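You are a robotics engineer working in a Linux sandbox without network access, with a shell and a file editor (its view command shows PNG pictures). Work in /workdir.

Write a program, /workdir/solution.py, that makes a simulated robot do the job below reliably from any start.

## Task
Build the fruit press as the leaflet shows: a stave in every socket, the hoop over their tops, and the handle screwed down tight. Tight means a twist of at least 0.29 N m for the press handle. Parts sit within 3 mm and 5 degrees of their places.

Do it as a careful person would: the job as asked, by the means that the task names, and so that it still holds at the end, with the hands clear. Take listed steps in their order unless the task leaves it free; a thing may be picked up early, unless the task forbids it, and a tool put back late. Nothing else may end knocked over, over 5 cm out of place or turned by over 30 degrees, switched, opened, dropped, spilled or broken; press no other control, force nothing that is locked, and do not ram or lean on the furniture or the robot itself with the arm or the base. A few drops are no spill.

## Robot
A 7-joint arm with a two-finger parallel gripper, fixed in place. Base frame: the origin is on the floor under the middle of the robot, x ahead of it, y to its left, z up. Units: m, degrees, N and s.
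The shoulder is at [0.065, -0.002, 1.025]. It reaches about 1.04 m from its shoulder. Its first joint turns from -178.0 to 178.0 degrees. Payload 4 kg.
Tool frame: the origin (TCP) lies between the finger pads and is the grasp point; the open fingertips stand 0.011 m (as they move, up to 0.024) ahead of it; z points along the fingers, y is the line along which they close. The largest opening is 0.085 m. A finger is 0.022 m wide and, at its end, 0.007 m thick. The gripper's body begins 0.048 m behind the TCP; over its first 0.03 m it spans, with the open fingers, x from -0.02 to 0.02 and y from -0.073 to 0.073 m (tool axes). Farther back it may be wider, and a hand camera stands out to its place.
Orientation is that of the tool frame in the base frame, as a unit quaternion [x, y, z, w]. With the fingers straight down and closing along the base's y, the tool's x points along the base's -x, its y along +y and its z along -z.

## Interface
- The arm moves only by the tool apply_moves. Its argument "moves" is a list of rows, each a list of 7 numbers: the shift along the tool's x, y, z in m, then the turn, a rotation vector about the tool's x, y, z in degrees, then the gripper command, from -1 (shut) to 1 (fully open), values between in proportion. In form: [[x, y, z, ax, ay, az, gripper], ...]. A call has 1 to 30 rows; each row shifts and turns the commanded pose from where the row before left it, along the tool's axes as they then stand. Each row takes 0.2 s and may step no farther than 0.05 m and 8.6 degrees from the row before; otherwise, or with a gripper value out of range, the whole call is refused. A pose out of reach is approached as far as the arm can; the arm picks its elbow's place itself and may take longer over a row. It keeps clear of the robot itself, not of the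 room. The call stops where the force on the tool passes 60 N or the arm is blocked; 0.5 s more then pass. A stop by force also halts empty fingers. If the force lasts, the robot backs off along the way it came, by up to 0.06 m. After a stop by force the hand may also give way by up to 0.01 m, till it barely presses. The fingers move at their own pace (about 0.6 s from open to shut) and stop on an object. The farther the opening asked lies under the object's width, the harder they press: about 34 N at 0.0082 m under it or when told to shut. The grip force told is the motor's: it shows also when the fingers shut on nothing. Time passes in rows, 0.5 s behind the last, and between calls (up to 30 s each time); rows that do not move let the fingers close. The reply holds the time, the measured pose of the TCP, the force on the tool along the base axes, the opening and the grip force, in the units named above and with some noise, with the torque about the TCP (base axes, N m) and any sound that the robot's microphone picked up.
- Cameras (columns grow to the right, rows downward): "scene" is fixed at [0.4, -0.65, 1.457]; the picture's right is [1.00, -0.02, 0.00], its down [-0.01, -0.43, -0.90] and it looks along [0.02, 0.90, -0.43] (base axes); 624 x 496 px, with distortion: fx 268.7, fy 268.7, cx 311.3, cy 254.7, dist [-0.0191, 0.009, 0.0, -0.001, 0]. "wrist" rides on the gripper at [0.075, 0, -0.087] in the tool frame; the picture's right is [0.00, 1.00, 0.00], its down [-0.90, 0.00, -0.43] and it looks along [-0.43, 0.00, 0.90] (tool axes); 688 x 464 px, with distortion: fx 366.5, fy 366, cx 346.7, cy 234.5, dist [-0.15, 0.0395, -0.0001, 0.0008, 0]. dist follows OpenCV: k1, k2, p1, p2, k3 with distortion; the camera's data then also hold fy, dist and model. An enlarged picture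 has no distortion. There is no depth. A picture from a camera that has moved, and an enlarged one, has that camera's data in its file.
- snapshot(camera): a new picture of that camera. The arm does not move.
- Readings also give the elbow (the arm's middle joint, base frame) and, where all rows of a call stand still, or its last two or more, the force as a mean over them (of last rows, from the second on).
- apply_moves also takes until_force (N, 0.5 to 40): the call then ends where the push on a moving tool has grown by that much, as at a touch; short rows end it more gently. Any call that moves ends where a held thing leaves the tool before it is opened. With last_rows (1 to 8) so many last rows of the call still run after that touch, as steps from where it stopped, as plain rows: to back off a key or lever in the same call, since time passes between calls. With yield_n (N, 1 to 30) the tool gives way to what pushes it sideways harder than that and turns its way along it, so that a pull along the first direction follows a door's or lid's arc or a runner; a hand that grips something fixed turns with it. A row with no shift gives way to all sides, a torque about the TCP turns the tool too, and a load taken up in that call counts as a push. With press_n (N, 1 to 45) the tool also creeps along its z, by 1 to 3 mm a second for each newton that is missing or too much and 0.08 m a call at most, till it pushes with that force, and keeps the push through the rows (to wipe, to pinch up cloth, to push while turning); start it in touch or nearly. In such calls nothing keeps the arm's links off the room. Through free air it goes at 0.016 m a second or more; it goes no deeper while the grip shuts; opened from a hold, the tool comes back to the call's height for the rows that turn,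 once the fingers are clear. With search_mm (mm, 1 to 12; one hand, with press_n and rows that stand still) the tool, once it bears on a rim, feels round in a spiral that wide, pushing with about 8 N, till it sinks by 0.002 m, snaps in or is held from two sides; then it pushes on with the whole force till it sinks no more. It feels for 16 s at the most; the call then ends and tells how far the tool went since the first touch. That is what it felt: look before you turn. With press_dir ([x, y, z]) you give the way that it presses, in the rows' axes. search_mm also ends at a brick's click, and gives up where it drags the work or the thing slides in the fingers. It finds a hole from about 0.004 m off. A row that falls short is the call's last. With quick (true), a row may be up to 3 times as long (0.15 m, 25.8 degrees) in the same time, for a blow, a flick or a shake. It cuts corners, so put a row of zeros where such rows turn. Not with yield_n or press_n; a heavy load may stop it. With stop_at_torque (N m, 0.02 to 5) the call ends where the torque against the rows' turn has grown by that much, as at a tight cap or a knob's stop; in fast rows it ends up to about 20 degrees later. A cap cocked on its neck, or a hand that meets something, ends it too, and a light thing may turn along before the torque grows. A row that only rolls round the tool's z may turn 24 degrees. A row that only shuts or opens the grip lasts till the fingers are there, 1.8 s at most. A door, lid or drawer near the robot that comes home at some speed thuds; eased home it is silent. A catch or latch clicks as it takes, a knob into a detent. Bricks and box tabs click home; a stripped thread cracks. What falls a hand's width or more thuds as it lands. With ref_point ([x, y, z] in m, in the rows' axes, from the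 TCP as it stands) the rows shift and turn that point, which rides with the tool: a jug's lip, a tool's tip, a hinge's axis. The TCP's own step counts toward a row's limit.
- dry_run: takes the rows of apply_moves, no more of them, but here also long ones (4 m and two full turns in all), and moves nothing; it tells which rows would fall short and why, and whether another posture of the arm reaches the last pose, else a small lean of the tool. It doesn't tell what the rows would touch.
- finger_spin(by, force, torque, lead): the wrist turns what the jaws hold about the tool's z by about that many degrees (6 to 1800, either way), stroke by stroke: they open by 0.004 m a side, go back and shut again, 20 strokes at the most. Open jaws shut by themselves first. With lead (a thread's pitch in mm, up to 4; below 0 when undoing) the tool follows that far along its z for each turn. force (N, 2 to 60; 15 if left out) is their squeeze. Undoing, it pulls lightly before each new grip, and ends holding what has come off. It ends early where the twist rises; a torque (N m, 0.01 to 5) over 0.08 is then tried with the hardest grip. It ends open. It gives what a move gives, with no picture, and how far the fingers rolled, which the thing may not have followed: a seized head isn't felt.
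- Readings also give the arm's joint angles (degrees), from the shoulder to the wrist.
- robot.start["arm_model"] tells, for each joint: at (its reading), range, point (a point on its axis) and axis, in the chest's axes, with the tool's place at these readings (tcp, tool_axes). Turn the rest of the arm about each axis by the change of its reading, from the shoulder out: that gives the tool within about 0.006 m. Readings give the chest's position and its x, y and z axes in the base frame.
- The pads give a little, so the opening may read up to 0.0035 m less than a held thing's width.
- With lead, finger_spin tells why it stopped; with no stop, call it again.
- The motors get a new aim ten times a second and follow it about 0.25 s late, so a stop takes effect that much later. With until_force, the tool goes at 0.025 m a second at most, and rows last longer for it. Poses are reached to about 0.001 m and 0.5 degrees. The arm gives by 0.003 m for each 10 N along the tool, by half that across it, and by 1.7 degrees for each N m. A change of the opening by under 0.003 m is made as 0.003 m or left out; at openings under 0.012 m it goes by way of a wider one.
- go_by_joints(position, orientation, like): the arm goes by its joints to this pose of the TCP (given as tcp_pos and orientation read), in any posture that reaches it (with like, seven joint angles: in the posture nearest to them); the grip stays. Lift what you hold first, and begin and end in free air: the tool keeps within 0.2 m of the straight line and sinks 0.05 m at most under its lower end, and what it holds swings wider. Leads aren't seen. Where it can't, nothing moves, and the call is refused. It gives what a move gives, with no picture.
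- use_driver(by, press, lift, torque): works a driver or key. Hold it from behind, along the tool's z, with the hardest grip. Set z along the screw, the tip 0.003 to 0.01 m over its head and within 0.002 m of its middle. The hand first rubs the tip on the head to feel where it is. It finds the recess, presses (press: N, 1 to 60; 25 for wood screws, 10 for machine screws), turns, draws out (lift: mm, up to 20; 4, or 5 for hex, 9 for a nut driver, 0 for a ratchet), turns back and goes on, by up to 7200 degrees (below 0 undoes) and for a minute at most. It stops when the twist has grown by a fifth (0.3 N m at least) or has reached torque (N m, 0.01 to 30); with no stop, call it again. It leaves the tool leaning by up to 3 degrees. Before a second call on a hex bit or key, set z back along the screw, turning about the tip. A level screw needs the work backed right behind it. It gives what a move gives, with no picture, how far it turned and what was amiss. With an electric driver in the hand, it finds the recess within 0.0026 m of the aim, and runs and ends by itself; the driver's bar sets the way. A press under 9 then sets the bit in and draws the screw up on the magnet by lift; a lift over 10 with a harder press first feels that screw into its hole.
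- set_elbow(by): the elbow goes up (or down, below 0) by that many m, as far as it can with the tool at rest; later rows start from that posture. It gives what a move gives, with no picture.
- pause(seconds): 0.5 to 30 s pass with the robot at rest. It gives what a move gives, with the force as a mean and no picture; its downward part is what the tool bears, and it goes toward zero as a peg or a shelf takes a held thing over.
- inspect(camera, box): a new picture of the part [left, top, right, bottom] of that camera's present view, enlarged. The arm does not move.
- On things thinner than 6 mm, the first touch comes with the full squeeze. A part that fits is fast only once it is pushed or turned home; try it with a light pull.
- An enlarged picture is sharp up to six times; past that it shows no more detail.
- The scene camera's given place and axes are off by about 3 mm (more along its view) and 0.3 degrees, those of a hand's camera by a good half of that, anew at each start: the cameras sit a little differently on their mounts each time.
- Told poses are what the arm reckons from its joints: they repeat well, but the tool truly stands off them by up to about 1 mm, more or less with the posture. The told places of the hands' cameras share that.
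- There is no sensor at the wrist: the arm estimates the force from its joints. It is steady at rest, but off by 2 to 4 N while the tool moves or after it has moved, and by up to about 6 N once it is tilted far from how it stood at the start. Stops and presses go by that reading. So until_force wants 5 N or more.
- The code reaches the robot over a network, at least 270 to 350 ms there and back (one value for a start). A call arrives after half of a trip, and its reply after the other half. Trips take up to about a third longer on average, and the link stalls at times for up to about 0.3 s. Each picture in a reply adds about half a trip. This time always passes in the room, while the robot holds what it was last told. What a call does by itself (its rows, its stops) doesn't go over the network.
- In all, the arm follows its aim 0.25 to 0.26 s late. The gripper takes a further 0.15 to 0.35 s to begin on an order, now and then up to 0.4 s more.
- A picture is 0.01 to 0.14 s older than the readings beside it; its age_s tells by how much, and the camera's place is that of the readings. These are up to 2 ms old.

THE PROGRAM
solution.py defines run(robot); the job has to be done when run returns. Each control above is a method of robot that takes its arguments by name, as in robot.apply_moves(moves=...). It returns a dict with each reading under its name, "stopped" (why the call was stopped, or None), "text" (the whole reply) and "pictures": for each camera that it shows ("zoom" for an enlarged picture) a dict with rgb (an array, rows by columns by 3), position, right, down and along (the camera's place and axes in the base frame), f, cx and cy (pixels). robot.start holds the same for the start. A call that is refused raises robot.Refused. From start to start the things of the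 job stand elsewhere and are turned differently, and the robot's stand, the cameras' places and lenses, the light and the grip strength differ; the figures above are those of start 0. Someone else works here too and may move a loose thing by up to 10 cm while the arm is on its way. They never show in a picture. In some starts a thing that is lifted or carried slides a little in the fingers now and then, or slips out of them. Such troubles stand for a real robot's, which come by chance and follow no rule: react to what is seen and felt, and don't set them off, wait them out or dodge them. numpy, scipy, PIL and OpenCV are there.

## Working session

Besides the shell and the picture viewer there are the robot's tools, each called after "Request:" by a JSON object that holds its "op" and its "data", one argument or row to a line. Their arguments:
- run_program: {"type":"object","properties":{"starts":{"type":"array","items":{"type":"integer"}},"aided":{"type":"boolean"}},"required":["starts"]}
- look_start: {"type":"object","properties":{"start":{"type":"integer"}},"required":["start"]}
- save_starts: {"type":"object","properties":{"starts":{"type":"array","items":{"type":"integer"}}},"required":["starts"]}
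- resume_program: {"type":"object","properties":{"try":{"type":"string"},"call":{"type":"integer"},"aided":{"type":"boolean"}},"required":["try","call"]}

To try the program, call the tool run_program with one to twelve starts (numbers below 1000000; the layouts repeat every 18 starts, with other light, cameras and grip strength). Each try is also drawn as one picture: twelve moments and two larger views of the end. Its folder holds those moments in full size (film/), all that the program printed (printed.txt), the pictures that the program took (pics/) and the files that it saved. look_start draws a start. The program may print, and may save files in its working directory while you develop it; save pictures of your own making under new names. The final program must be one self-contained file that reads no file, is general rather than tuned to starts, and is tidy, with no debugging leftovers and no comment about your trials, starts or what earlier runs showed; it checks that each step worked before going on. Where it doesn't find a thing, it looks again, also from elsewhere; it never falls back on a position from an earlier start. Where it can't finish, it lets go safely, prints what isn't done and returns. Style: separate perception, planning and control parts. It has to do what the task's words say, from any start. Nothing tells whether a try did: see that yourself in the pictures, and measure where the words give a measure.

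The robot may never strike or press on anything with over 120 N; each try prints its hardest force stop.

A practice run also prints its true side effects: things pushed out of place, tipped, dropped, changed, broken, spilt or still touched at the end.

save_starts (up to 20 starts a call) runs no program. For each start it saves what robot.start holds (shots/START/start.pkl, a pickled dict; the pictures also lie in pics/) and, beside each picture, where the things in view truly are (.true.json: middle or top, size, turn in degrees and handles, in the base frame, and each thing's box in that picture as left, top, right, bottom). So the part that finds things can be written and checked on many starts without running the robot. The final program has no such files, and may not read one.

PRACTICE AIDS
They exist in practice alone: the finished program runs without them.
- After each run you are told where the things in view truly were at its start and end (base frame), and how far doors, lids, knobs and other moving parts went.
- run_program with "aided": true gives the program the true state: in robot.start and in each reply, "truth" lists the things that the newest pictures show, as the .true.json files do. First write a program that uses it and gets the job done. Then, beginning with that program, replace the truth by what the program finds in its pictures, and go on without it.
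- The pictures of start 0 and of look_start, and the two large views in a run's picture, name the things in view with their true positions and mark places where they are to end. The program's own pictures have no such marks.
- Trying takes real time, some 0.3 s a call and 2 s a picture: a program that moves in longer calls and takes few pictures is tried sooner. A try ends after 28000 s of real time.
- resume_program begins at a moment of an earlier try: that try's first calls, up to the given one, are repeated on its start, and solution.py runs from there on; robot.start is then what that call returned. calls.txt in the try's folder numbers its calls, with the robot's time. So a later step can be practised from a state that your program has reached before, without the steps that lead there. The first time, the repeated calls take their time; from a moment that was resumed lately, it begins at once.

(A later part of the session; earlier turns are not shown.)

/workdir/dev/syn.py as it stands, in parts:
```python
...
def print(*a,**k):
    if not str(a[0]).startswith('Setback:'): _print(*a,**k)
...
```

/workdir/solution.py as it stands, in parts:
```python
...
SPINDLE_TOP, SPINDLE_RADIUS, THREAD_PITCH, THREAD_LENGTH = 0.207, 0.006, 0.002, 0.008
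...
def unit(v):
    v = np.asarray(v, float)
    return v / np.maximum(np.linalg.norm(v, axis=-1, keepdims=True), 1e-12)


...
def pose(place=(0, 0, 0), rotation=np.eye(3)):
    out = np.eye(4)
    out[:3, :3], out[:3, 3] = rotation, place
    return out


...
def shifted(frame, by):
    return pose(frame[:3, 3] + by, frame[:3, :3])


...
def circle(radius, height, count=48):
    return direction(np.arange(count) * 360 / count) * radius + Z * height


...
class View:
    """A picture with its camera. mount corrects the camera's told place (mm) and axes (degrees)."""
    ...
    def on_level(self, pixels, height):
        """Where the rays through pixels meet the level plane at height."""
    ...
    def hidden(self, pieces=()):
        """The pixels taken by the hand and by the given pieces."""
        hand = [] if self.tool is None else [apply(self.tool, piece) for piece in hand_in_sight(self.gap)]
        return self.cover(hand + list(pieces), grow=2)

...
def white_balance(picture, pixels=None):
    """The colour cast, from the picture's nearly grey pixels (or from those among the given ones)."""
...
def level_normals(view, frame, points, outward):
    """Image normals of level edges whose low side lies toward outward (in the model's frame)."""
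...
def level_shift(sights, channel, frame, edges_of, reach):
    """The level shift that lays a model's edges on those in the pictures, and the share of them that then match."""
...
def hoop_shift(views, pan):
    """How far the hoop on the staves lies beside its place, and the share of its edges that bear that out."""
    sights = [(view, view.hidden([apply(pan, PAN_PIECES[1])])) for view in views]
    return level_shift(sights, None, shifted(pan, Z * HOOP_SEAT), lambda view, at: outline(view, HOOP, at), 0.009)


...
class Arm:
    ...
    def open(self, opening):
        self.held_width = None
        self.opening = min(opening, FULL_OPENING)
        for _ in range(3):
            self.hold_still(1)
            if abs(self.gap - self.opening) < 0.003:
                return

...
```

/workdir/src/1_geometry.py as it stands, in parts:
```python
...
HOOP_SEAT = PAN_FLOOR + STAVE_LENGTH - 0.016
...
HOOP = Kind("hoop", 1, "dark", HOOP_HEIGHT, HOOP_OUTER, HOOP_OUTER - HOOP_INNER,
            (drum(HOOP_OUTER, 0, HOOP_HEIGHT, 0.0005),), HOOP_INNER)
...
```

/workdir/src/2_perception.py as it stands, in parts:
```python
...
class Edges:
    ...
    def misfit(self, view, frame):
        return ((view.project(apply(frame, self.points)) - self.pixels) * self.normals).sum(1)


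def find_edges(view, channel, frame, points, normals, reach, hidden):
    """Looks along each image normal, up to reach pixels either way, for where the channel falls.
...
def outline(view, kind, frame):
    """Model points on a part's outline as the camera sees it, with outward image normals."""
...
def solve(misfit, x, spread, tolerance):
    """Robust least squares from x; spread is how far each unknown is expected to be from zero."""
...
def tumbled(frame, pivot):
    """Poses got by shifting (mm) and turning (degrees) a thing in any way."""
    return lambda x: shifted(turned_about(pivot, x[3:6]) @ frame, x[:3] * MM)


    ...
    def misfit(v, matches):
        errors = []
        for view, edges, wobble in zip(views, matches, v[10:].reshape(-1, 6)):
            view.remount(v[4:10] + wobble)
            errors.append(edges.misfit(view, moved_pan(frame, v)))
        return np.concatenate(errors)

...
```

Request:
{"op": "run_program", "data": {
  "starts": [102,103,104,105,106,107,108,109,110,111,112,113]
}}

```text
start 102: the program ran to its end; ended at 1483 s after 650 calls; force stops 0; side effects: none; picture: runs/047_start102/film.png
truly, at the start (base frame, m): fruit press pan middle [0.507, 0.442, 0.843], turned -45.0 degrees; pressing plate middle [0.715, 0.373, 0.755], turned -56.0 degrees; pressing block middle [0.401, 0.236, 0.758], turned 165.0 degrees; pressing block middle [0.674, 0.141, 0.758], turned 126.0 degrees; pressing block middle [0.794, 0.004, 0.758], turned -33.0 degrees; thrust collar middle [0.549, 0.226, 0.746], turned 37.0 degrees; oak stave middle [0.301, 0.432, 0.746], turned -52.0 degrees; oak stave middle [0.277, 0.481, 0.746], turned -46.0 degrees; oak stave middle [0.245, 0.515, 0.746], turned -51.0 degrees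; oak stave middle [0.199, 0.544, 0.746], turned -50.0 degrees; oak stave middle [0.145, 0.563, 0.746], turned -46.0 degrees; oak stave middle [0.117, 0.599, 0.746], turned -51.0 degrees; oak stave middle [0.426, 0.556, 0.746], turned -50.0 degrees; oak stave middle [0.39, 0.594, 0.746], turned -43.0 degrees; oak stave middle [0.351, 0.638, 0.746], turned -45.0 degrees; oak stave middle [0.314, 0.675, 0.746], turned -43.0 degrees
truly, at the end (base frame, m): fruit press pan middle [0.507, 0.442, 0.843], turned -45.0 degrees; pressing plate middle [0.516, 0.451, 0.795], turned -40.0 degrees; pressing block middle [0.516, 0.451, 0.828], turned 139.0 degrees; pressing block middle [0.516, 0.451, 0.864], turned 142.0 degrees; pressing block middle [0.516, 0.451, 0.9], turned -1.0 degrees; thrust collar middle [0.516, 0.45, 0.924], turned 56.0 degrees; oak stave middle [0.547, 0.506, 0.842], turned 150.0 degrees; oak stave middle [0.484, 0.506, 0.842], turned -150.0 degrees; oak stave middle [0.548, 0.396, 0.842], turned -149.0 degrees; oak stave middle [0.515, 0.514, 0.842], turned 0.0 degrees; oak stave middle [0.461, 0.418, 0.842], turned -60.0 degrees; oak stave middle [0.452, 0.45, 0.842], turned 90.0 degrees; oak stave middle [0.58, 0.451, 0.842], turned 90.0 degrees; oak stave middle [0.571, 0.483, 0.842], turned 120.0 degrees; oak stave middle [0.571, 0.419, 0.842], turned -120.0 degrees; oak stave middle [0.46, 0.482, 0.842], turned -120.0 degrees
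Setback: the block does not lie as it did.
Setback: a part slipped out of the fingers.
Setback: a part slipped out of the fingers.
The press is built and its handle is tight.

start 103: the program ran to its end; ended at 1703 s after 745 calls; force stops 0; side effects: none; picture: runs/047_start103/film.png
truly, at the start (base frame, m): fruit press pan middle [0.663, -0.002, 0.843], turned -88.0 degrees; pressing plate middle [0.734, -0.199, 0.755], turned -76.0 degrees; pressing block middle [0.487, -0.256, 0.758], turned 106.0 degrees; pressing block middle [0.62, -0.471, 0.758], turned 137.0 degrees; pressing block middle [0.613, -0.239, 0.758], turned 127.0 degrees; thrust collar middle [0.521, -0.351, 0.746], turned -20.0 degrees; oak stave middle [0.513, 0.149, 0.746], turned -89.0 degrees; oak stave middle [0.522, 0.194, 0.746], turned -87.0 degrees; oak stave middle [0.499, 0.245, 0.746], turned -90.0 degrees; oak stave middle [0.525, 0.293, 0.746], turned -92.0 degrees; oak stave middle [0.492, 0.35, 0.746], turned -88.0 degrees; oak stave middle [0.531, 0.43, 0.746], turned -123.0 degrees; oak stave middle [0.677, 0.135, 0.746], turned -96.0 degrees; oak stave middle [0.668, 0.184, 0.746], turned -88.0 degrees; oak stave middle [0.664, 0.248, 0.746], turned -92.0 degrees; oak stave middle [0.812, 0.241, 0.746], turned -100.0 degrees
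truly, at the end (base frame, m): fruit press pan middle [0.663, -0.002, 0.843], turned -88.0 degrees; pressing plate middle [0.675, -0.002, 0.795], turned -55.0 degrees; pressing block middle [0.675, -0.002, 0.864], turned 78.0 degrees; pressing block middle [0.675, -0.002, 0.9], turned -162.0 degrees; thrust collar middle [0.674, -0.002, 0.924], turned 25.0 degrees; oak stave middle [0.656, 0.06, 0.842], turned -163.0 degrees; oak stave middle [0.628, 0.042, 0.842], turned -133.0 degrees; oak stave middle [0.69, 0.061, 0.842], turned -13.0 degrees; oak stave middle [0.66, -0.064, 0.842], turned 167.0 degrees; oak stave middle [0.614, -0.02, 0.842], turned 107.0 degrees; oak stave middle [0.612, 0.013, 0.842], turned -103.0 degrees; oak stave middle [0.693, -0.063, 0.842], turned -163.0 degrees; oak stave middle [0.736, 0.016, 0.842], turned 107.0 degrees; oak stave middle [0.721, -0.046, 0.842], turned -133.0 degrees; oak stave middle [0.719, 0.045, 0.842], turned -43.0 degrees; oak stave middle [0.631, -0.048, 0.842], turned -43.0 degrees
Setback: the fingers did not get a good hold of the stave.
Setback: the stave does not lie as it did.
Setback: a part slipped out of the fingers.
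Setback: a part slipped out of the fingers.
The press is built and its handle is tight.

start 104: the program ran to its end; ended at 1441 s after 693 calls; force stops 0; side effects: none; picture: runs/047_start104/film.png
truly, at the start (base frame, m): fruit press pan middle [0.322, -0.493, 0.843], turned -137.0 degrees; pressing plate middle [0.218, -0.646, 0.755], turned 129.0 degrees; pressing block middle [0.11, -0.584, 0.758], turned -45.0 degrees; pressing block middle [-0.038, -0.656, 0.758], turned -90.0 degrees; pressing block middle [-0.012, -0.55, 0.758], turned -177.0 degrees; thrust collar middle [0.195, -0.353, 0.746], turned -35.0 degrees; oak stave middle [0.342, -0.286, 0.746], turned -136.0 degrees; oak stave middle [0.365, -0.234, 0.746], turned -139.0 degrees; oak stave middle [0.386, -0.188, 0.746], turned -140.0 degrees; oak stave middle [0.436, -0.153, 0.746], turned -143.0 degrees; oak stave middle [0.47, -0.115, 0.746], turned -133.0 degrees; oak stave middle [0.593, -0.094, 0.746], turned -127.0 degrees; oak stave middle [0.433, -0.398, 0.746], turned -136.0 degrees; oak stave middle [0.478, -0.371, 0.746], turned -141.0 degrees; oak stave middle [0.584, -0.371, 0.746], turned -135.0 degrees; oak stave middle [0.56, -0.288, 0.746], turned -132.0 degrees
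truly, at the end (base frame, m): fruit press pan middle [0.322, -0.493, 0.843], turned -137.0 degrees; pressing plate middle [0.33, -0.501, 0.795], turned 57.0 degrees; pressing block middle [0.329, -0.502, 0.828], turned -17.0 degrees; pressing block middle [0.33, -0.501, 0.9], turned -66.0 degrees; pressing block middle [0.329, -0.502, 0.864], turned -121.0 degrees; thrust collar middle [0.329, -0.501, 0.924], turned -22.0 degrees; oak stave middle [0.3, -0.445, 0.842], turned 28.0 degrees; oak stave middle [0.332, -0.437, 0.842], turned -2.0 degrees; oak stave middle [0.364, -0.447, 0.842], turned 148.0 degrees; oak stave middle [0.266, -0.499, 0.842], turned -92.0 degrees; oak stave middle [0.276, -0.467, 0.842], turned -122.0 degrees; oak stave middle [0.274, -0.531, 0.842], turned 118.0 degrees; oak stave middle [0.384, -0.536, 0.842], turned 58.0 degrees; oak stave middle [0.296, -0.555, 0.842], turned -32.0 degrees; oak stave middle [0.394, -0.504, 0.842], turned -91.0 degrees; oak stave middle [0.327, -0.565, 0.842], turned -2.0 degrees
Setback: the collar is not seen in its place.
The press is built and its handle is tight.

start 105: the program ran to its end; ended at 1424 s after 646 calls; force stops 0; side effects: none; picture: runs/047_start105/film.png
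truly, at the start (base frame, m): fruit press pan middle [0.41, 0.413, 0.843], turned -44.0 degrees; pressing plate middle [0.657, 0.333, 0.755], turned 143.0 degrees; pressing block middle [0.44, 0.186, 0.758], turned 116.0 degrees; pressing block middle [0.578, 0.063, 0.758], turned -59.0 degrees; pressing block middle [0.678, 0.165, 0.758], turned 149.0 degrees; thrust collar middle [0.503, 0.154, 0.746], turned -78.0 degrees; oak stave middle [0.239, 0.436, 0.746], turned -48.0 degrees; oak stave middle [0.194, 0.469, 0.746], turned -38.0 degrees; oak stave middle [0.165, 0.506, 0.746], turned -43.0 degrees; oak stave middle [0.114, 0.532, 0.746], turned -47.0 degrees; oak stave middle [0.078, 0.551, 0.746], turned -45.0 degrees; oak stave middle [0.057, 0.701, 0.746], turned -44.0 degrees; oak stave middle [0.356, 0.554, 0.746], turned -42.0 degrees; oak stave middle [0.314, 0.59, 0.746], turned -40.0 degrees; oak stave middle [0.267, 0.613, 0.746], turned -46.0 degrees; oak stave middle [0.215, 0.635, 0.746], turned -40.0 degrees
truly, at the end (base frame, m): fruit press pan middle [0.41, 0.413, 0.843], turned -44.0 degrees; pressing plate middle [0.419, 0.421, 0.795], turned 147.0 degrees; pressing block middle [0.419, 0.422, 0.828], turned 112.0 degrees; pressing block middle [0.419, 0.422, 0.9], turned -49.0 degrees; pressing block middle [0.419, 0.421, 0.864], turned -168.0 degrees; thrust collar middle [0.419, 0.422, 0.924], turned -44.0 degrees; oak stave middle [0.45, 0.477, 0.842], turned 151.0 degrees; oak stave middle [0.451, 0.366, 0.842], turned -149.0 degrees; oak stave middle [0.42, 0.358, 0.842], turned 1.0 degrees; oak stave middle [0.364, 0.388, 0.842], turned 121.0 degrees; oak stave middle [0.354, 0.42, 0.842], turned 91.0 degrees; oak stave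 middle [0.363, 0.452, 0.842], turned -119.0 degrees; oak stave middle [0.475, 0.39, 0.842], turned -119.0 degrees; oak stave middle [0.482, 0.422, 0.842], turned 91.0 degrees; oak stave middle [0.474, 0.454, 0.842], turned 121.0 degrees; oak stave middle [0.418, 0.485, 0.842], turned -180.0 degrees
Setback: a part slipped out of the fingers.
Setback: a part slipped out of the fingers.
The press is built and its handle is tight.

start 106: the program ran to its end; ended at 1541 s after 692 calls; force stops 0; side effects: none; picture: runs/047_start106/film.png
truly, at the start (base frame, m): fruit press pan middle [0.644, 0.019, 0.843], turned -87.0 degrees; pressing plate middle [0.682, -0.202, 0.755], turned 99.0 degrees; pressing block middle [0.472, 0.112, 0.758], turned 35.0 degrees; pressing block middle [0.494, -0.415, 0.758], turned -80.0 degrees; pressing block middle [0.555, -0.325, 0.758], turned 131.0 degrees; thrust collar middle [0.538, -0.211, 0.746], turned 110.0 degrees; oak stave middle [0.535, 0.185, 0.746], turned -89.0 degrees; oak stave middle [0.534, 0.242, 0.746], turned -94.0 degrees; oak stave middle [0.507, 0.303, 0.746], turned -88.0 degrees; oak stave middle [0.528, 0.35, 0.746], turned -85.0 degrees; oak stave middle [0.494, 0.4, 0.746], turned -90.0 degrees; oak stave middle [0.508, 0.459, 0.746], turned -106.0 degrees; oak stave middle [0.709, 0.16, 0.746], turned -82.0 degrees; oak stave middle [0.687, 0.238, 0.746], turned -91.0 degrees; oak stave middle [0.713, 0.296, 0.746], turned -88.0 degrees; oak stave middle [0.719, 0.345, 0.746], turned -91.0 degrees
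truly, at the end (base frame, m): fruit press pan middle [0.644, 0.019, 0.843], turned -87.0 degrees; pressing plate middle [0.656, 0.02, 0.795], turned 91.0 degrees; pressing block middle [0.656, 0.02, 0.828], turned -8.0 degrees; pressing block middle [0.656, 0.019, 0.864], turned -37.0 degrees; pressing block middle [0.657, 0.019, 0.9], turned -6.0 degrees; thrust collar middle [0.656, 0.019, 0.924], turned 137.0 degrees; oak stave middle [0.703, -0.024, 0.842], turned 48.0 degrees; oak stave middle [0.593, 0.033, 0.842], turned -102.0 degrees; oak stave middle [0.609, 0.062, 0.842], turned -132.0 degrees; oak stave middle [0.613, -0.028, 0.842], turned -42.0 degrees; oak stave middle [0.595, 0.0, 0.842], turned 108.0 degrees; oak stave middle [0.636, 0.081, 0.842], turned 18.0 degrees; oak stave middle [0.675, -0.042, 0.842], turned -162.0 degrees; oak stave middle [0.717, 0.039, 0.842], turned 108.0 degrees; oak stave middle [0.699, 0.067, 0.842], turned -42.0 degrees; oak stave middle [0.643, -0.043, 0.842], turned -12.0 degrees
Setback: a part slipped out of the fingers.
Setback: a part slipped out of the fingers.
Setback: the fingers did not get a good hold of the stave.
Setback: the collar is not seen in its place.
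The press is built and its handle is tight.

start 107: the program ran to its end; ended at 1656 s after 761 calls; force stops 0; side effects: none; picture: runs/047_start107/film.png
truly, at the start (base frame, m): fruit press pan middle [0.612, -0.047, 0.843], turned -88.0 degrees; pressing plate middle [0.658, -0.269, 0.755], turned -65.0 degrees; pressing block middle [0.481, -0.218, 0.758], turned 79.0 degrees; pressing block middle [0.505, -0.319, 0.758], turned -71.0 degrees; pressing block middle [0.493, -0.429, 0.758], turned 66.0 degrees; thrust collar middle [0.408, -0.403, 0.746], turned -115.0 degrees; oak stave middle [0.499, 0.108, 0.746], turned -104.0 degrees; oak stave middle [0.464, 0.176, 0.746], turned -94.0 degrees; oak stave middle [0.46, 0.24, 0.746], turned -79.0 degrees; oak stave middle [0.477, 0.295, 0.746], turned -89.0 degrees; oak stave middle [0.451, 0.353, 0.746], turned -93.0 degrees; oak stave middle [0.469, 0.429, 0.746], turned -74.0 degrees; oak stave middle [0.659, 0.105, 0.746], turned -76.0 degrees; oak stave middle [0.644, 0.183, 0.746], turned -88.0 degrees; oak stave middle [0.651, 0.232, 0.746], turned -93.0 degrees; oak stave middle [0.63, 0.278, 0.746], turned -94.0 degrees
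truly, at the end (base frame, m): fruit press pan middle [0.612, -0.047, 0.843], turned -88.0 degrees; pressing plate middle [0.625, -0.046, 0.795], turned -17.0 degrees; pressing block middle [0.624, -0.045, 0.864], turned 74.0 degrees; pressing block middle [0.625, -0.045, 0.828], turned -40.0 degrees; pressing block middle [0.625, -0.046, 0.9], turned 121.0 degrees; thrust collar middle [0.625, -0.045, 0.924], turned -67.0 degrees; oak stave middle [0.642, -0.107, 0.842], turned 17.0 degrees; oak stave middle [0.686, -0.028, 0.842], turned 107.0 degrees; oak stave middle [0.639, 0.016, 0.842], turned 167.0 degrees; oak stave middle [0.668, 0.0, 0.842], turned 137.0 degrees; oak stave middle [0.578, -0.002, 0.842], turned -133.0 degrees; oak stave middle [0.562, -0.031, 0.842], turned -103.0 degrees; oak stave middle [0.606, 0.015, 0.842], turned 17.0 degrees; oak stave middle [0.671, -0.09, 0.842], turned 47.0 degrees; oak stave middle [0.581, -0.092, 0.842], turned 137.0 degrees; oak stave middle [0.563, -0.065, 0.842], turned 107.0 degrees
Setback: a part slipped out of the fingers.
Setback: the stave did not go into its socket.
Setback: a part slipped out of the fingers.
Setback: a part slipped out of the fingers.
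The press is built and its handle is tight.

start 108: the program ran to its end; ended at 1310 s after 629 calls; force stops 0; side effects: none; picture: runs/047_start108/film.png
truly, at the start (base frame, m): fruit press pan middle [0.612, 0.333, 0.843], turned 48.0 degrees; pressing plate middle [0.769, 0.22, 0.755], turned -46.0 degrees; pressing block middle [0.586, 0.124, 0.758], turned 15.0 degrees; pressing block middle [0.646, 0.038, 0.758], turned 32.0 degrees; pressing block middle [0.684, 0.168, 0.758], turned 115.0 degrees; thrust collar middle [0.378, 0.278, 0.746], turned -49.0 degrees; oak stave middle [0.418, 0.396, 0.746], turned -48.0 degrees; oak stave middle [0.331, 0.376, 0.746], turned -43.0 degrees; oak stave middle [0.282, 0.477, 0.746], turned -50.0 degrees; oak stave middle [0.216, 0.479, 0.746], turned -41.0 degrees; oak stave middle [0.214, 0.55, 0.746], turned -39.0 degrees; oak stave middle [0.168, 0.69, 0.746], turned -57.0 degrees; oak stave middle [0.507, 0.541, 0.746], turned -27.0 degrees; oak stave middle [0.422, 0.556, 0.746], turned -48.0 degrees; oak stave middle [0.399, 0.606, 0.746], turned -49.0 degrees; oak stave middle [0.352, 0.62, 0.746], turned -44.0 degrees
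truly, at the end (base frame, m): fruit press pan middle [0.612, 0.333, 0.843], turned 48.0 degrees; pressing plate middle [0.602, 0.341, 0.795], turned 42.0 degrees; pressing block middle [0.602, 0.341, 0.864], turned 0.0 degrees; pressing block middle [0.601, 0.341, 0.9], turned 66.0 degrees; pressing block middle [0.602, 0.341, 0.828], turned 117.0 degrees; thrust collar middle [0.601, 0.34, 0.924], turned -51.0 degrees; oak stave middle [0.545, 0.369, 0.842], turned 63.0 degrees; oak stave middle [0.538, 0.337, 0.842], turned 93.0 degrees; oak stave middle [0.549, 0.305, 0.842], turned -57.0 degrees; oak stave middle [0.666, 0.344, 0.842], turned -87.0 degrees; oak stave middle [0.574, 0.283, 0.842], turned 153.0 degrees; oak stave middle [0.631, 0.398, 0.842], turned -27.0 degrees; oak stave middle [0.598, 0.404, 0.842], turned 3.0 degrees; oak stave middle [0.606, 0.276, 0.842], turned 3.0 degrees; oak stave middle [0.638, 0.287, 0.842], turned -147.0 degrees; oak stave middle [0.567, 0.394, 0.842], turned 33.0 degrees
Setback: a part slipped out of the fingers.
Setback: the stave does not lie as it did.
The press is built and its handle is tight.

start 109: the program ran to its end; ended at 1379 s after 647 calls; force stops 0; side effects: none; picture: runs/047_start109/film.png
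truly, at the start (base frame, m): fruit press pan middle [0.525, 0.324, 0.843], turned -47.0 degrees; pressing plate middle [0.704, 0.23, 0.755], turned -53.0 degrees; pressing block middle [0.623, 0.079, 0.758], turned 71.0 degrees; pressing block middle [0.602, 0.171, 0.758], turned 115.0 degrees; pressing block middle [0.763, -0.1, 0.758], turned 70.0 degrees; thrust collar middle [0.564, 0.026, 0.746], turned -23.0 degrees; oak stave middle [0.306, 0.345, 0.746], turned -45.0 degrees; oak stave middle [0.293, 0.407, 0.746], turned -31.0 degrees; oak stave middle [0.243, 0.449, 0.746], turned -54.0 degrees; oak stave middle [0.186, 0.475, 0.746], turned -48.0 degrees; oak stave middle [0.153, 0.511, 0.746], turned -45.0 degrees; oak stave middle [0.134, 0.66, 0.746], turned -40.0 degrees; oak stave middle [0.458, 0.501, 0.746], turned -61.0 degrees; oak stave middle [0.408, 0.539, 0.746], turned -38.0 degrees; oak stave middle [0.369, 0.571, 0.746], turned -44.0 degrees; oak stave middle [0.364, 0.647, 0.746], turned -40.0 degrees
truly, at the end (base frame, m): fruit press pan middle [0.525, 0.324, 0.843], turned -47.0 degrees; pressing plate middle [0.534, 0.331, 0.795], turned -65.0 degrees; pressing block middle [0.534, 0.332, 0.828], turned 99.0 degrees; pressing block middle [0.535, 0.333, 0.864], turned 68.0 degrees; pressing block middle [0.534, 0.332, 0.9], turned 91.0 degrees; thrust collar middle [0.533, 0.332, 0.924], turned 9.0 degrees; oak stave middle [0.48, 0.366, 0.842], turned 58.0 degrees; oak stave middle [0.499, 0.278, 0.842], turned 148.0 degrees; oak stave middle [0.568, 0.386, 0.842], turned 148.0 degrees; oak stave middle [0.531, 0.268, 0.842], turned 178.0 degrees; oak stave middle [0.477, 0.303, 0.842], turned -62.0 degrees; oak stave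 middle [0.47, 0.335, 0.842], turned -92.0 degrees; oak stave middle [0.588, 0.298, 0.842], turned 58.0 degrees; oak stave middle [0.598, 0.329, 0.842], turned 88.0 degrees; oak stave middle [0.59, 0.362, 0.842], turned 118.0 degrees; oak stave middle [0.504, 0.389, 0.842], turned 28.0 degrees
Setback: a part slipped out of the fingers.
Setback: a part slipped out of the fingers.
The press is built and its handle is tight.

start 110: the program ran to its end; ended at 1278 s after 593 calls; force stops 0; side effects: none; picture: runs/047_start110/film.png
truly, at the start (base frame, m): fruit press pan middle [0.581, 0.014, 0.843], turned -88.0 degrees; pressing plate middle [0.495, -0.181, 0.755], turned 37.0 degrees; pressing block middle [0.505, -0.378, 0.758], turned 158.0 degrees; pressing block middle [0.398, -0.355, 0.758], turned -87.0 degrees; pressing block middle [0.365, -0.242, 0.758], turned -136.0 degrees; thrust collar middle [0.467, -0.286, 0.746], turned -100.0 degrees; oak stave middle [0.424, 0.181, 0.746], turned -86.0 degrees; oak stave middle [0.439, 0.235, 0.746], turned -82.0 degrees; oak stave middle [0.404, 0.301, 0.746], turned -90.0 degrees; oak stave middle [0.448, 0.354, 0.746], turned -93.0 degrees; oak stave middle [0.435, 0.402, 0.746], turned -95.0 degrees; oak stave middle [0.523, 0.523, 0.746], turned -100.0 degrees; oak stave middle [0.612, 0.167, 0.746], turned -89.0 degrees; oak stave middle [0.582, 0.228, 0.746], turned -83.0 degrees; oak stave middle [0.582, 0.276, 0.746], turned -92.0 degrees; oak stave middle [0.653, 0.326, 0.746], turned -84.0 degrees
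truly, at the end (base frame, m): fruit press pan middle [0.581, 0.014, 0.843], turned -88.0 degrees; pressing plate middle [0.593, 0.016, 0.795], turned 71.0 degrees; pressing block middle [0.593, 0.015, 0.864], turned -80.0 degrees; pressing block middle [0.593, 0.016, 0.9], turned -43.0 degrees; thrust collar middle [0.592, 0.015, 0.924], turned -67.0 degrees; oak stave middle [0.574, 0.076, 0.842], turned 17.0 degrees; oak stave middle [0.579, -0.047, 0.842], turned -13.0 degrees; oak stave middle [0.654, 0.034, 0.842], turned 107.0 degrees; oak stave middle [0.532, -0.004, 0.842], turned 107.0 degrees; oak stave middle [0.53, 0.029, 0.842], turned -103.0 degrees; oak stave middle [0.546, 0.058, 0.842], turned 48.0 degrees; oak stave middle [0.549, -0.032, 0.842], turned -43.0 degrees; oak stave middle [0.612, -0.046, 0.842], turned 17.0 degrees; oak stave middle [0.639, -0.028, 0.842], turned 47.0 degrees; oak stave middle [0.636, 0.062, 0.842], turned -43.0 degrees; basket hoop middle [0.592, 0.017, 0.898], turned -86.0 degrees
The press is built and its handle is tight.

start 111: the program ran to its end; ended at 1396 s after 649 calls; force stops 0; side effects: none; picture: runs/047_start111/film.png
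truly, at the start (base frame, m): fruit press pan middle [0.631, 0.01, 0.843], turned -88.0 degrees; pressing plate middle [0.585, -0.183, 0.755], turned 95.0 degrees; pressing block middle [0.468, -0.395, 0.758], turned 59.0 degrees; pressing block middle [0.43, -0.149, 0.758], turned 144.0 degrees; pressing block middle [0.438, -0.234, 0.758], turned 143.0 degrees; thrust collar middle [0.435, -0.317, 0.746], turned 12.0 degrees; oak stave middle [0.49, 0.174, 0.746], turned -117.0 degrees; oak stave middle [0.475, 0.238, 0.746], turned -90.0 degrees; oak stave middle [0.493, 0.287, 0.746], turned -88.0 degrees; oak stave middle [0.483, 0.343, 0.746], turned -82.0 degrees; oak stave middle [0.478, 0.403, 0.746], turned -87.0 degrees; oak stave middle [0.464, 0.474, 0.746], turned -94.0 degrees; oak stave middle [0.687, 0.163, 0.746], turned -74.0 degrees; oak stave middle [0.639, 0.243, 0.746], turned -96.0 degrees; oak stave middle [0.64, 0.295, 0.746], turned -98.0 degrees; oak stave middle [0.638, 0.344, 0.746], turned -92.0 degrees
truly, at the end (base frame, m): fruit press pan middle [0.631, 0.01, 0.843], turned -88.0 degrees; pressing plate middle [0.643, 0.011, 0.795], turned 113.0 degrees; pressing block middle [0.644, 0.011, 0.9], turned 107.0 degrees; pressing block middle [0.643, 0.011, 0.864], turned 149.0 degrees; pressing block middle [0.644, 0.011, 0.828], turned 141.0 degrees; thrust collar middle [0.643, 0.011, 0.924], turned 47.0 degrees; oak stave middle [0.661, -0.051, 0.842], turned -163.0 degrees; oak stave middle [0.706, -0.004, 0.842], turned 77.0 degrees; oak stave middle [0.704, 0.029, 0.842], turned 107.0 degrees; oak stave middle [0.687, 0.058, 0.842], turned 137.0 degrees; oak stave middle [0.581, 0.025, 0.842], turned 77.0 degrees;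 oak stave middle [0.596, 0.055, 0.842], turned 47.0 degrees; oak stave middle [0.625, 0.072, 0.842], turned 17.0 degrees; oak stave middle [0.69, -0.033, 0.842], turned 47.0 degrees; oak stave middle [0.599, -0.036, 0.842], turned -43.0 degrees; oak stave middle [0.582, -0.008, 0.842], turned 107.0 degrees
Setback: a part slipped out of the fingers.
Setback: a part slipped out of the fingers.
Setback: a part slipped out of the fingers.
The press is built and its handle is tight.

start 112: the program ran to its end; ended at 1396 s after 651 calls; force stops 0; side effects: none; picture: runs/047_start112/film.png
truly, at the start (base frame, m): fruit press pan middle [0.614, 0.024, 0.843], turned -90.0 degrees; pressing plate middle [0.637, -0.193, 0.755], turned -103.0 degrees; pressing block middle [0.464, -0.169, 0.758], turned -100.0 degrees; pressing block middle [0.539, -0.347, 0.758], turned 173.0 degrees; pressing block middle [0.625, -0.352, 0.758], turned 137.0 degrees; thrust collar middle [0.456, -0.252, 0.746], turned -62.0 degrees; oak stave middle [0.486, 0.178, 0.746], turned -90.0 degrees; oak stave middle [0.455, 0.232, 0.746], turned -95.0 degrees; oak stave middle [0.473, 0.282, 0.746], turned -93.0 degrees; oak stave middle [0.458, 0.339, 0.746], turned -94.0 degrees; oak stave middle [0.449, 0.398, 0.746], turned -91.0 degrees; oak stave middle [0.535, 0.508, 0.746], turned -71.0 degrees; oak stave middle [0.671, 0.163, 0.746], turned -98.0 degrees; oak stave middle [0.662, 0.239, 0.746], turned -95.0 degrees; oak stave middle [0.628, 0.294, 0.746], turned -94.0 degrees; oak stave middle [0.617, 0.347, 0.746], turned -93.0 degrees
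truly, at the end (base frame, m): fruit press pan middle [0.614, 0.024, 0.843], turned -90.0 degrees; pressing plate middle [0.626, 0.023, 0.795], turned -105.0 degrees; pressing block middle [0.626, 0.023, 0.864], turned 151.0 degrees; pressing block middle [0.626, 0.023, 0.9], turned 176.0 degrees; thrust collar middle [0.627, 0.024, 0.924], turned -18.0 degrees; oak stave middle [0.672, 0.069, 0.842], turned 135.0 degrees; oak stave middle [0.688, 0.04, 0.842], turned -75.0 degrees; oak stave middle [0.609, -0.038, 0.842], turned 165.0 degrees; oak stave middle [0.581, -0.021, 0.842], turned -45.0 degrees; oak stave middle [0.61, 0.086, 0.842], turned 15.0 degrees; oak stave middle [0.642, -0.038, 0.842], turned 15.0 degrees; oak stave middle [0.672, -0.021, 0.842], turned 45.0 degrees; oak stave middle [0.581, 0.07, 0.842], turned 45.0 degrees; oak stave middle [0.565, 0.041, 0.842], turned 75.0 degrees; oak stave middle [0.564, 0.007, 0.842], turned 105.0 degrees; basket hoop middle [0.627, 0.023, 0.898], turned 81.0 degrees
Setback: a part slipped out of the fingers.
Setback: a part slipped out of the fingers.
Setback: a part slipped out of the fingers.
The press is built and its handle is tight.

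start 113: the program ran to its end; ended at 1344 s after 634 calls; force stops 0; side effects: none; picture: runs/047_start113/film.png
truly, at the start (base frame, m): fruit press pan middle [0.634, -0.198, 0.843], turned 90.0 degrees; pressing plate middle [0.729, -0.426, 0.755], turned -92.0 degrees; pressing block middle [0.544, -0.418, 0.758], turned -91.0 degrees; pressing block middle [0.522, -0.682, 0.758], turned -143.0 degrees; pressing block middle [0.6, -0.563, 0.758], turned 176.0 degrees; thrust collar middle [0.583, -0.502, 0.746], turned 94.0 degrees; oak stave middle [0.53, -0.062, 0.746], turned -98.0 degrees; oak stave middle [0.522, -0.001, 0.746], turned -89.0 degrees; oak stave middle [0.51, 0.041, 0.746], turned -89.0 degrees; oak stave middle [0.494, 0.091, 0.746], turned -83.0 degrees; oak stave middle [0.522, 0.153, 0.746], turned -94.0 degrees; oak stave middle [0.617, 0.267, 0.746], turned -114.0 degrees; oak stave middle [0.707, -0.068, 0.746], turned -86.0 degrees; oak stave middle [0.721, -0.023, 0.746], turned -93.0 degrees; oak stave middle [0.678, 0.045, 0.746], turned -83.0 degrees; oak stave middle [0.696, 0.09, 0.746], turned -89.0 degrees
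truly, at the end (base frame, m): fruit press pan middle [0.634, -0.198, 0.843], turned 90.0 degrees; pressing plate middle [0.623, -0.198, 0.795], turned -106.0 degrees; pressing block middle [0.623, -0.197, 0.9], turned -47.0 degrees; pressing block middle [0.623, -0.198, 0.864], turned -113.0 degrees; thrust collar middle [0.623, -0.198, 0.924], turned 60.0 degrees; oak stave middle [0.606, -0.26, 0.842], turned 165.0 degrees; oak stave middle [0.684, -0.214, 0.842], turned 75.0 degrees; oak stave middle [0.684, -0.181, 0.842], turned -74.0 degrees; oak stave middle [0.606, -0.137, 0.842], turned -165.0 degrees; oak stave middle [0.638, -0.136, 0.842], turned -15.0 degrees; oak stave middle [0.577, -0.244, 0.842], turned 135.0 degrees; oak stave middle [0.561, -0.215, 0.842], turned 105.0 degrees; oak stave middle [0.56, -0.182, 0.842], turned 75.0 degrees; oak stave middle [0.639, -0.26, 0.842], turned -165.0 degrees; basket hoop middle [0.623, -0.198, 0.898], turned 136.0 degrees; press handle middle [0.622, -0.198, 0.944], turned 45.0 degrees
Setback: the block does not lie as it did.
The press is built and its handle is tight.
```

```bash
cd /workdir && cat dev/ends.py && python3 dev/ends.py 047 && cat > dev/h6.py <<'EOF'
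exec(open('/workdir/dev/lib.py').read())
import os
def log(*a): pass
for r in sorted(glob.glob('/workdir/runs/047_start*')):
    fs=sorted(glob.glob(r+'/pics/*_wrist.json'),key=lambda f:int(os.path.basename(f).split('_')[0])); out=[]
    for f in fs:
        d=json.load(open(f))
        if abs(d['position'][2]-1.147)<0.006 and d['along'][2]<-0.995:
            d['rgb']=cv2.imread(f[:-4]+'png')[...,::-1].copy(); v=View(d,white_balance(d))
            c=v.on_level(v.centre,0.947); pan=pose([c[0],c[1],0.74])
            rim=circle(0.0055,0.0)
            for reach in (0.006,0.003):
                top,ts=level_shift([(v,v.hidden())],"light",shifted(pan,Z*SPINDLE_TOP),lambda _,at:(rim,level_normals(v,at,rim,unit(rim))),reach); pan=shifted(pan,top)
            h,hs=hoop_shift([v],pan); out.append('%.1f mm (%.2f %.2f)'%(np.linalg.norm(h)*1000,hs,ts))
    t=open(r+'/printed.txt').read()
    print(r[-8:],out,'slips',t.count('slipped'))
EOF
python3 dev/h6.py; cat runs/047_start*/printed.txt | sort | uniq -c; cmp solution.py runs/047_start113/solution.py && echo same
```

```text
import sys,glob,cv2,numpy as np,re
run=sys.argv[1]
ims=[]
for d in sorted(glob.glob(f'/workdir/runs/{run}_start*')):
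    f=sorted(glob.glob(d+'/pics/*_wrist.png'),key=lambda p:int(re.findall(r'(\d+)_wrist',p)[0]))[-1]
    im=cv2.imread(f)[20:360,190:510]; im=cv2.resize(im,None,fx=1.25,fy=1.25,interpolation=cv2.INTER_CUBIC)
    cv2.putText(im,d.split('/')[-1],(3,14),0,0.5,(0,255,255),1); ims.append(im)
while len(ims)%4: ims.append(0*ims[0])
cv2.imwrite('/workdir/pics/m.png',np.vstack([np.hstack(ims[i:i+4]) for i in range(0,len(ims),4)]))
start102 [] slips 2
start103 [] slips 2
start104 [] slips 0
start105 [] slips 2
start106 [] slips 2
start107 [] slips 3
start108 [] slips 1
start109 [] slips 2
start110 [] slips 0
start111 [] slips 3
start112 [] slips 3
start113 [] slips 0
     20 Setback: a part slipped out of the fingers.
      2 Setback: the block does not lie as it did.
      2 Setback: the collar is not seen in its place.
      2 Setback: the fingers did not get a good hold of the stave.
      1 Setback: the stave did not go into its socket.
      2 Setback: the stave does not lie as it did.
     12 The press is built and its handle is tight.
same
```

View /workdir/pics/m.png

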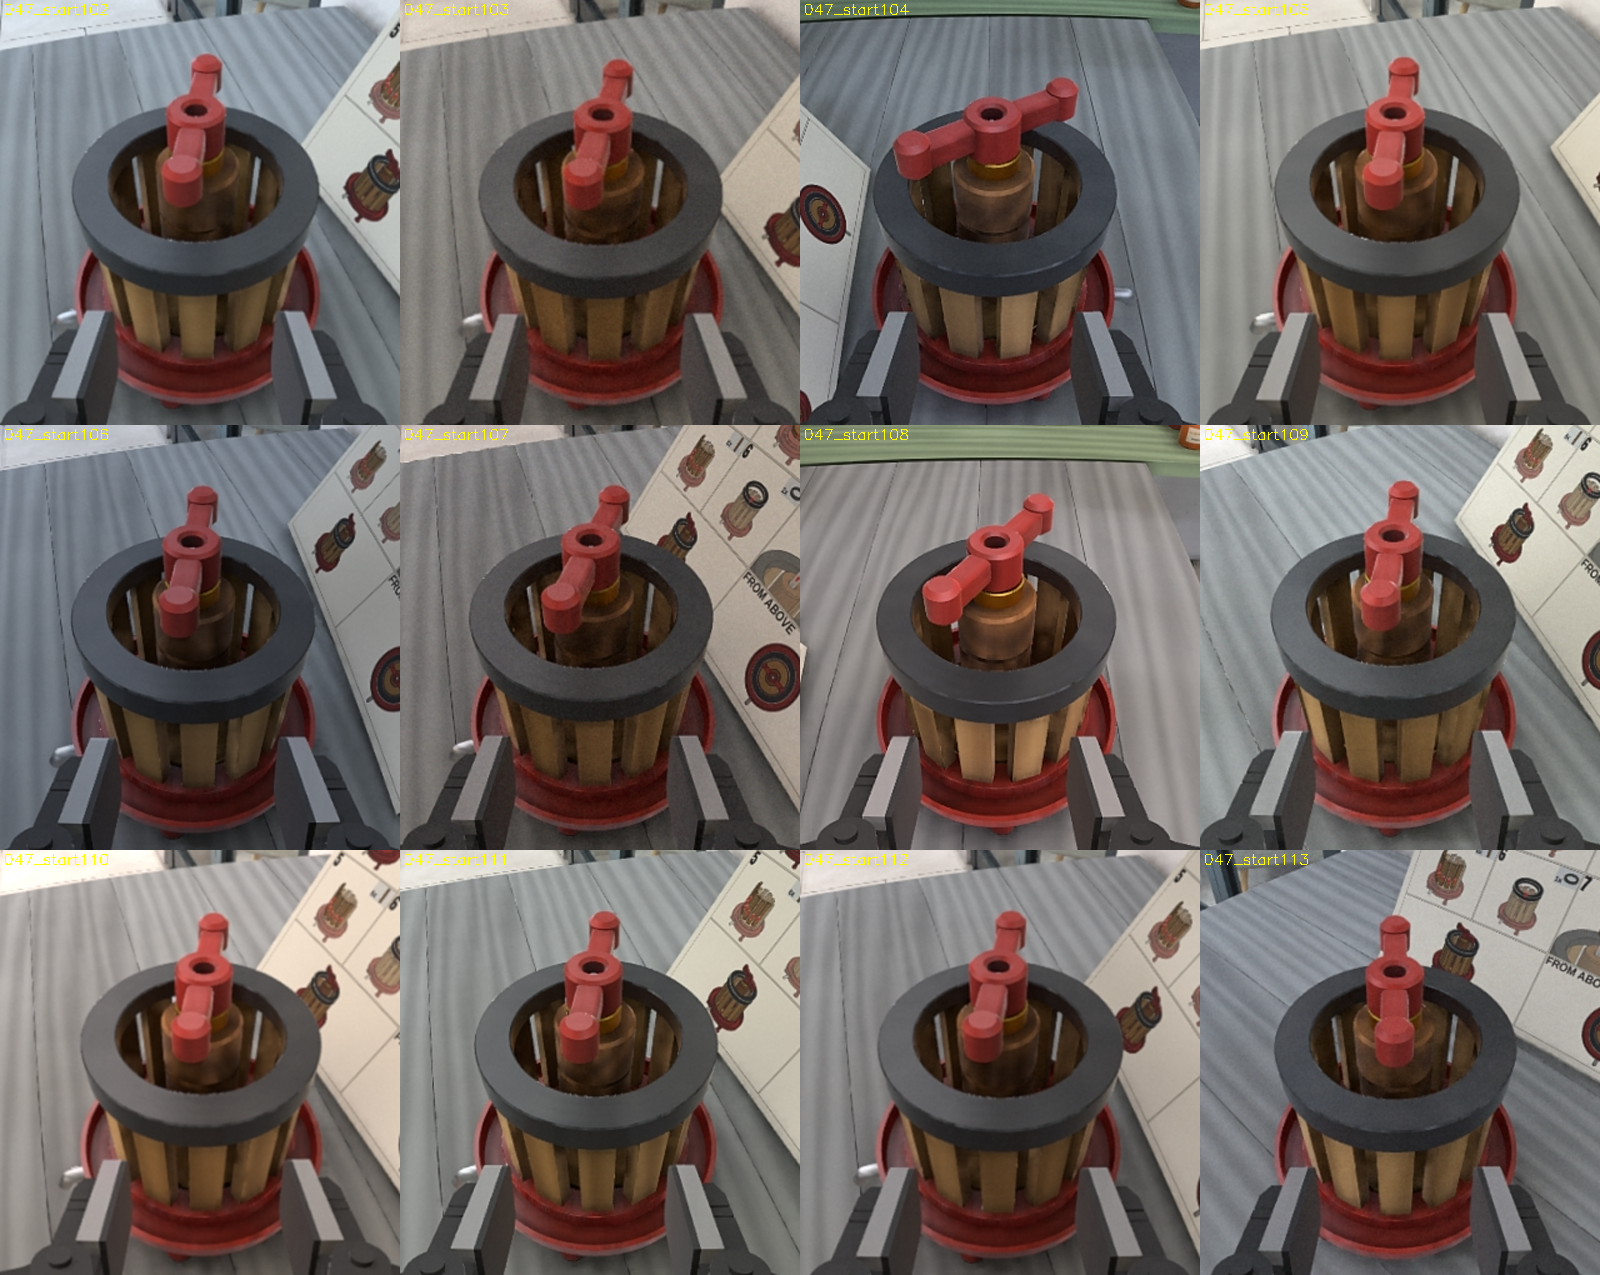

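```bash
cd /workdir && python3 - <<'EOF'
import glob,json,os
fs=sorted(glob.glob('/workdir/runs/047_start110/pics/*_wrist.json'),key=lambda f:int(os.path.basename(f).split('_')[0]))
for f in fs[-26:]:
    d=json.load(open(f)); print(os.path.basename(f),d['position'],d['along'])
print(d)
EOF
```

```text
524_wrist.json [0.5472, 0.2479, 1.0007] [-0.2154, -0.3708, -0.9034]
527_wrist.json [0.638, 0.1212, 1.0324] [-0.4074, -0.1272, -0.9043]
532_wrist.json [0.6462, 0.1004, 1.0364] [-0.4132, -0.1274, -0.9017]
536_wrist.json [0.7033, -0.4137, 0.9343] [0.0654, -0.2398, -0.9686]
540_wrist.json [0.705, -0.4137, 0.9235] [0.0707, -0.2375, -0.9688]
543_wrist.json [0.6504, 0.0436, 1.1089] [0.072, -0.2404, -0.968]
548_wrist.json [0.6361, 0.0872, 1.0832] [0.0754, -0.2439, -0.9669]
551_wrist.json [0.5926, 0.0167, 1.147] [0.0016, 0.148, -0.989]
555_wrist.json [0.4082, -0.3307, 0.8986] [0.338, 0.2681, -0.9022]
559_wrist.json [0.4087, -0.3303, 0.8931] [0.3388, 0.2674, -0.9021]
562_wrist.json [0.5762, -0.0557, 1.0799] [0.0967, 0.4177, -0.9034]
566_wrist.json [0.5753, -0.0573, 1.0991] [0.0977, 0.428, -0.8984]
570_wrist.json [0.46, -0.0056, 0.912] [-0.4259, -0.075, -0.9016]
574_wrist.json [0.4587, -0.0058, 0.8961] [-0.426, -0.0747, -0.9017]
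578_wrist.json [0.5909, 0.0926, 1.0832] [0.0102, -0.4273, -0.9041]
586_wrist.json [0.5939, -0.0591, 1.0816] [-0.0158, 0.4383, -0.8987]
587_wrist.json [0.594, -0.0591, 1.0814] [-0.0163, 0.4381, -0.8988]
594_wrist.json [0.5949, -0.0568, 1.0818] [-0.0141, 0.4294, -0.903]
601_wrist.json [0.5951, -0.0572, 1.0806] [-0.0162, 0.431, -0.9022]
609_wrist.json [0.5944, -0.0576, 1.0797] [-0.0117, 0.4266, -0.9043]
616_wrist.json [0.5944, -0.0571, 1.0792] [-0.012, 0.4263, -0.9045]
623_wrist.json [0.5949, -0.0579, 1.0774] [-0.0154, 0.4323, -0.9016]
630_wrist.json [0.5948, -0.0573, 1.0767] [-0.015, 0.4297, -0.9029]
638_wrist.json [0.5949, -0.0574, 1.0753] [-0.0139, 0.4316, -0.902]
647_wrist.json [0.654, 0.0598, 1.0756] [-0.3523, -0.2478, -0.9025]
651_wrist.json [0.5372, -0.1877, 1.1012] [0.1563, 0.5761, -0.8023]
{'position': [0.5372, -0.1877, 1.1012], 'right': [0.9658, -0.2595, 0.0017], 'down': [-0.2072, -0.7751, -0.5969], 'along': [0.1563, 0.5761, -0.8023], 'f': 366.5, 'cx': 346.7, 'cy': 234.5, 'fy': 366.0, 'dist': [-0.15, 0.0395, -0.0001, 0.0008, 0], 'model': 'radial', 'age_s': 0.043}
```

```bash
cd /workdir && sed -i "s/d\['along'\]\[2\]<-0.995/d['along'][2]<-0.985/; s/c=v.on_level(v.centre,0.947)/c=v.place/; s/1.147)<0.006/1.147)<0.003/" dev/h6.py && python3 dev/h6.py; cmp solution.py runs/047_start113/solution.py && echo "solution.py is the file that was run"; grep -n "#" solution.py | grep -v "# ===\|# ---" | cut -c1-170; grep -n "print(" solution.py
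```

```text
start102 ['1.2 mm (0.44 1.00)'] slips 2
start103 ['1.2 mm (0.82 1.00)'] slips 2
start104 ['2.6 mm (0.88 1.00)', '2.4 mm (0.89 1.00)', '1.6 mm (0.86 1.00)'] slips 0
start105 ['2.3 mm (0.52 1.00)'] slips 2
start106 ['1.3 mm (0.64 1.00)'] slips 2
start107 ['2.5 mm (0.87 1.00)', '2.0 mm (0.91 1.00)'] slips 3
start108 ['2.1 mm (0.40 1.00)'] slips 1
start109 ['1.3 mm (0.52 1.00)'] slips 2
start110 ['3.2 mm (0.37 1.00)'] slips 0
start111 ['1.2 mm (0.88 1.00)'] slips 3
start112 ['2.3 mm (0.46 1.00)'] slips 3
start113 ['1.2 mm (0.85 1.00)'] slips 0
solution.py is the file that was run
17:# Geometry
31:HOOP_GRIP_CIRCLE = 0.0625  # inside the wall's middle, as the inner pad bears on the round wall with its edges
173:# The ways in which the handle can lie, and those from which it drops onto its foot when it is let go.
341:# Perception
1238:# Planning
1759:# Control
1911:# The job
1914:TIGHT = 0.6  # N m; twice what is asked, as the arm only estimates the twist
1915:IN_PLACE = 0.45  # the share of a part's edges that a picture must show in its seat
597:def footprint(view, border, height):
632:        _, length, width, _ = footprint(view, border, middle[2])
749:        middle, _, _, angle = footprint(view, border, table + height / 2)
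752:    _, length, width, _ = footprint(view, border, table + 0.012)
1227:                middle, length, width, _ = footprint(view, border, self.table + 0.012)
2484:                print(f"Setback: {trouble}.")
2522:        print("The press is built and its handle is tight.")
2525:        print(f"Stopped: {trouble}. Not done: {', '.join(job.undone())}.")
```

```bash
cd /workdir && python3 - <<'EOF'
s=open('dev/h6.py').read()
s=s.replace("h,hs=hoop_shift([v],pan); out.append('%.1f mm (%.2f %.2f)'%(np.linalg.norm(h)*1000,hs,ts))","""seat=shifted(pan,Z*HOOP_SEAT); po=tumbled(seat,seat[:3,3]); x=np.zeros(6)
            for reach in (12,6,3,3,2,1.5):
                e=find_edges(v,None,po(x),*outline(v,HOOP,po(x)),reach,v.hidden())
                x=solve(lambda y:e.misfit(v,po(y)),x,(5,5,5,.01,.01,.01),(reach+1)/2)
            out.append('%.1f mm %s (match %.2f)'%(np.linalg.norm(x[:2]),x[:3].round(1),np.sum(abs(e.misfit(v,po(x)))<1.2)/e.sought))""")
open('dev/h6.py','w').write(s)
EOF
python3 dev/h6.py
```

```text
start102 ['0.4 mm [-0.3 -0.2  3.7] (match 0.86)'] slips 2
start103 ['1.2 mm [-1.2 -0.1  0.2] (match 0.83)'] slips 2
start104 ['2.6 mm [-2.5  0.6  0.5] (match 0.87)', '2.4 mm [-2.3  0.5  0.4] (match 0.90)', '1.6 mm [-1.4  0.7  0.5] (match 0.87)'] slips 0
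start105 ['2.0 mm [0.8 1.8 2.4] (match 0.86)'] slips 2
start106 ['1.6 mm [0.8 1.3 1.9] (match 0.87)'] slips 2
start107 ['2.5 mm [0.8 2.4 0.4] (match 0.87)', '2.1 mm [0.4 2.  0.2] (match 0.90)'] slips 3
start108 ['0.9 mm [-0.7  0.6 -3.6] (match 0.87)'] slips 1
start109 ['0.4 mm [-0.4  0.2  2.6] (match 0.88)'] slips 2
start110 ['2.0 mm [-1.   1.8 -3.6] (match 0.86)'] slips 0
start111 ['1.3 mm [ 1.2  0.2 -0.6] (match 0.88)'] slips 3
start112 ['1.2 mm [ 0.9 -0.8  3.7] (match 0.86)'] slips 3
start113 ['1.1 mm [ 1.   0.3 -1. ] (match 0.87)'] slips 0
```

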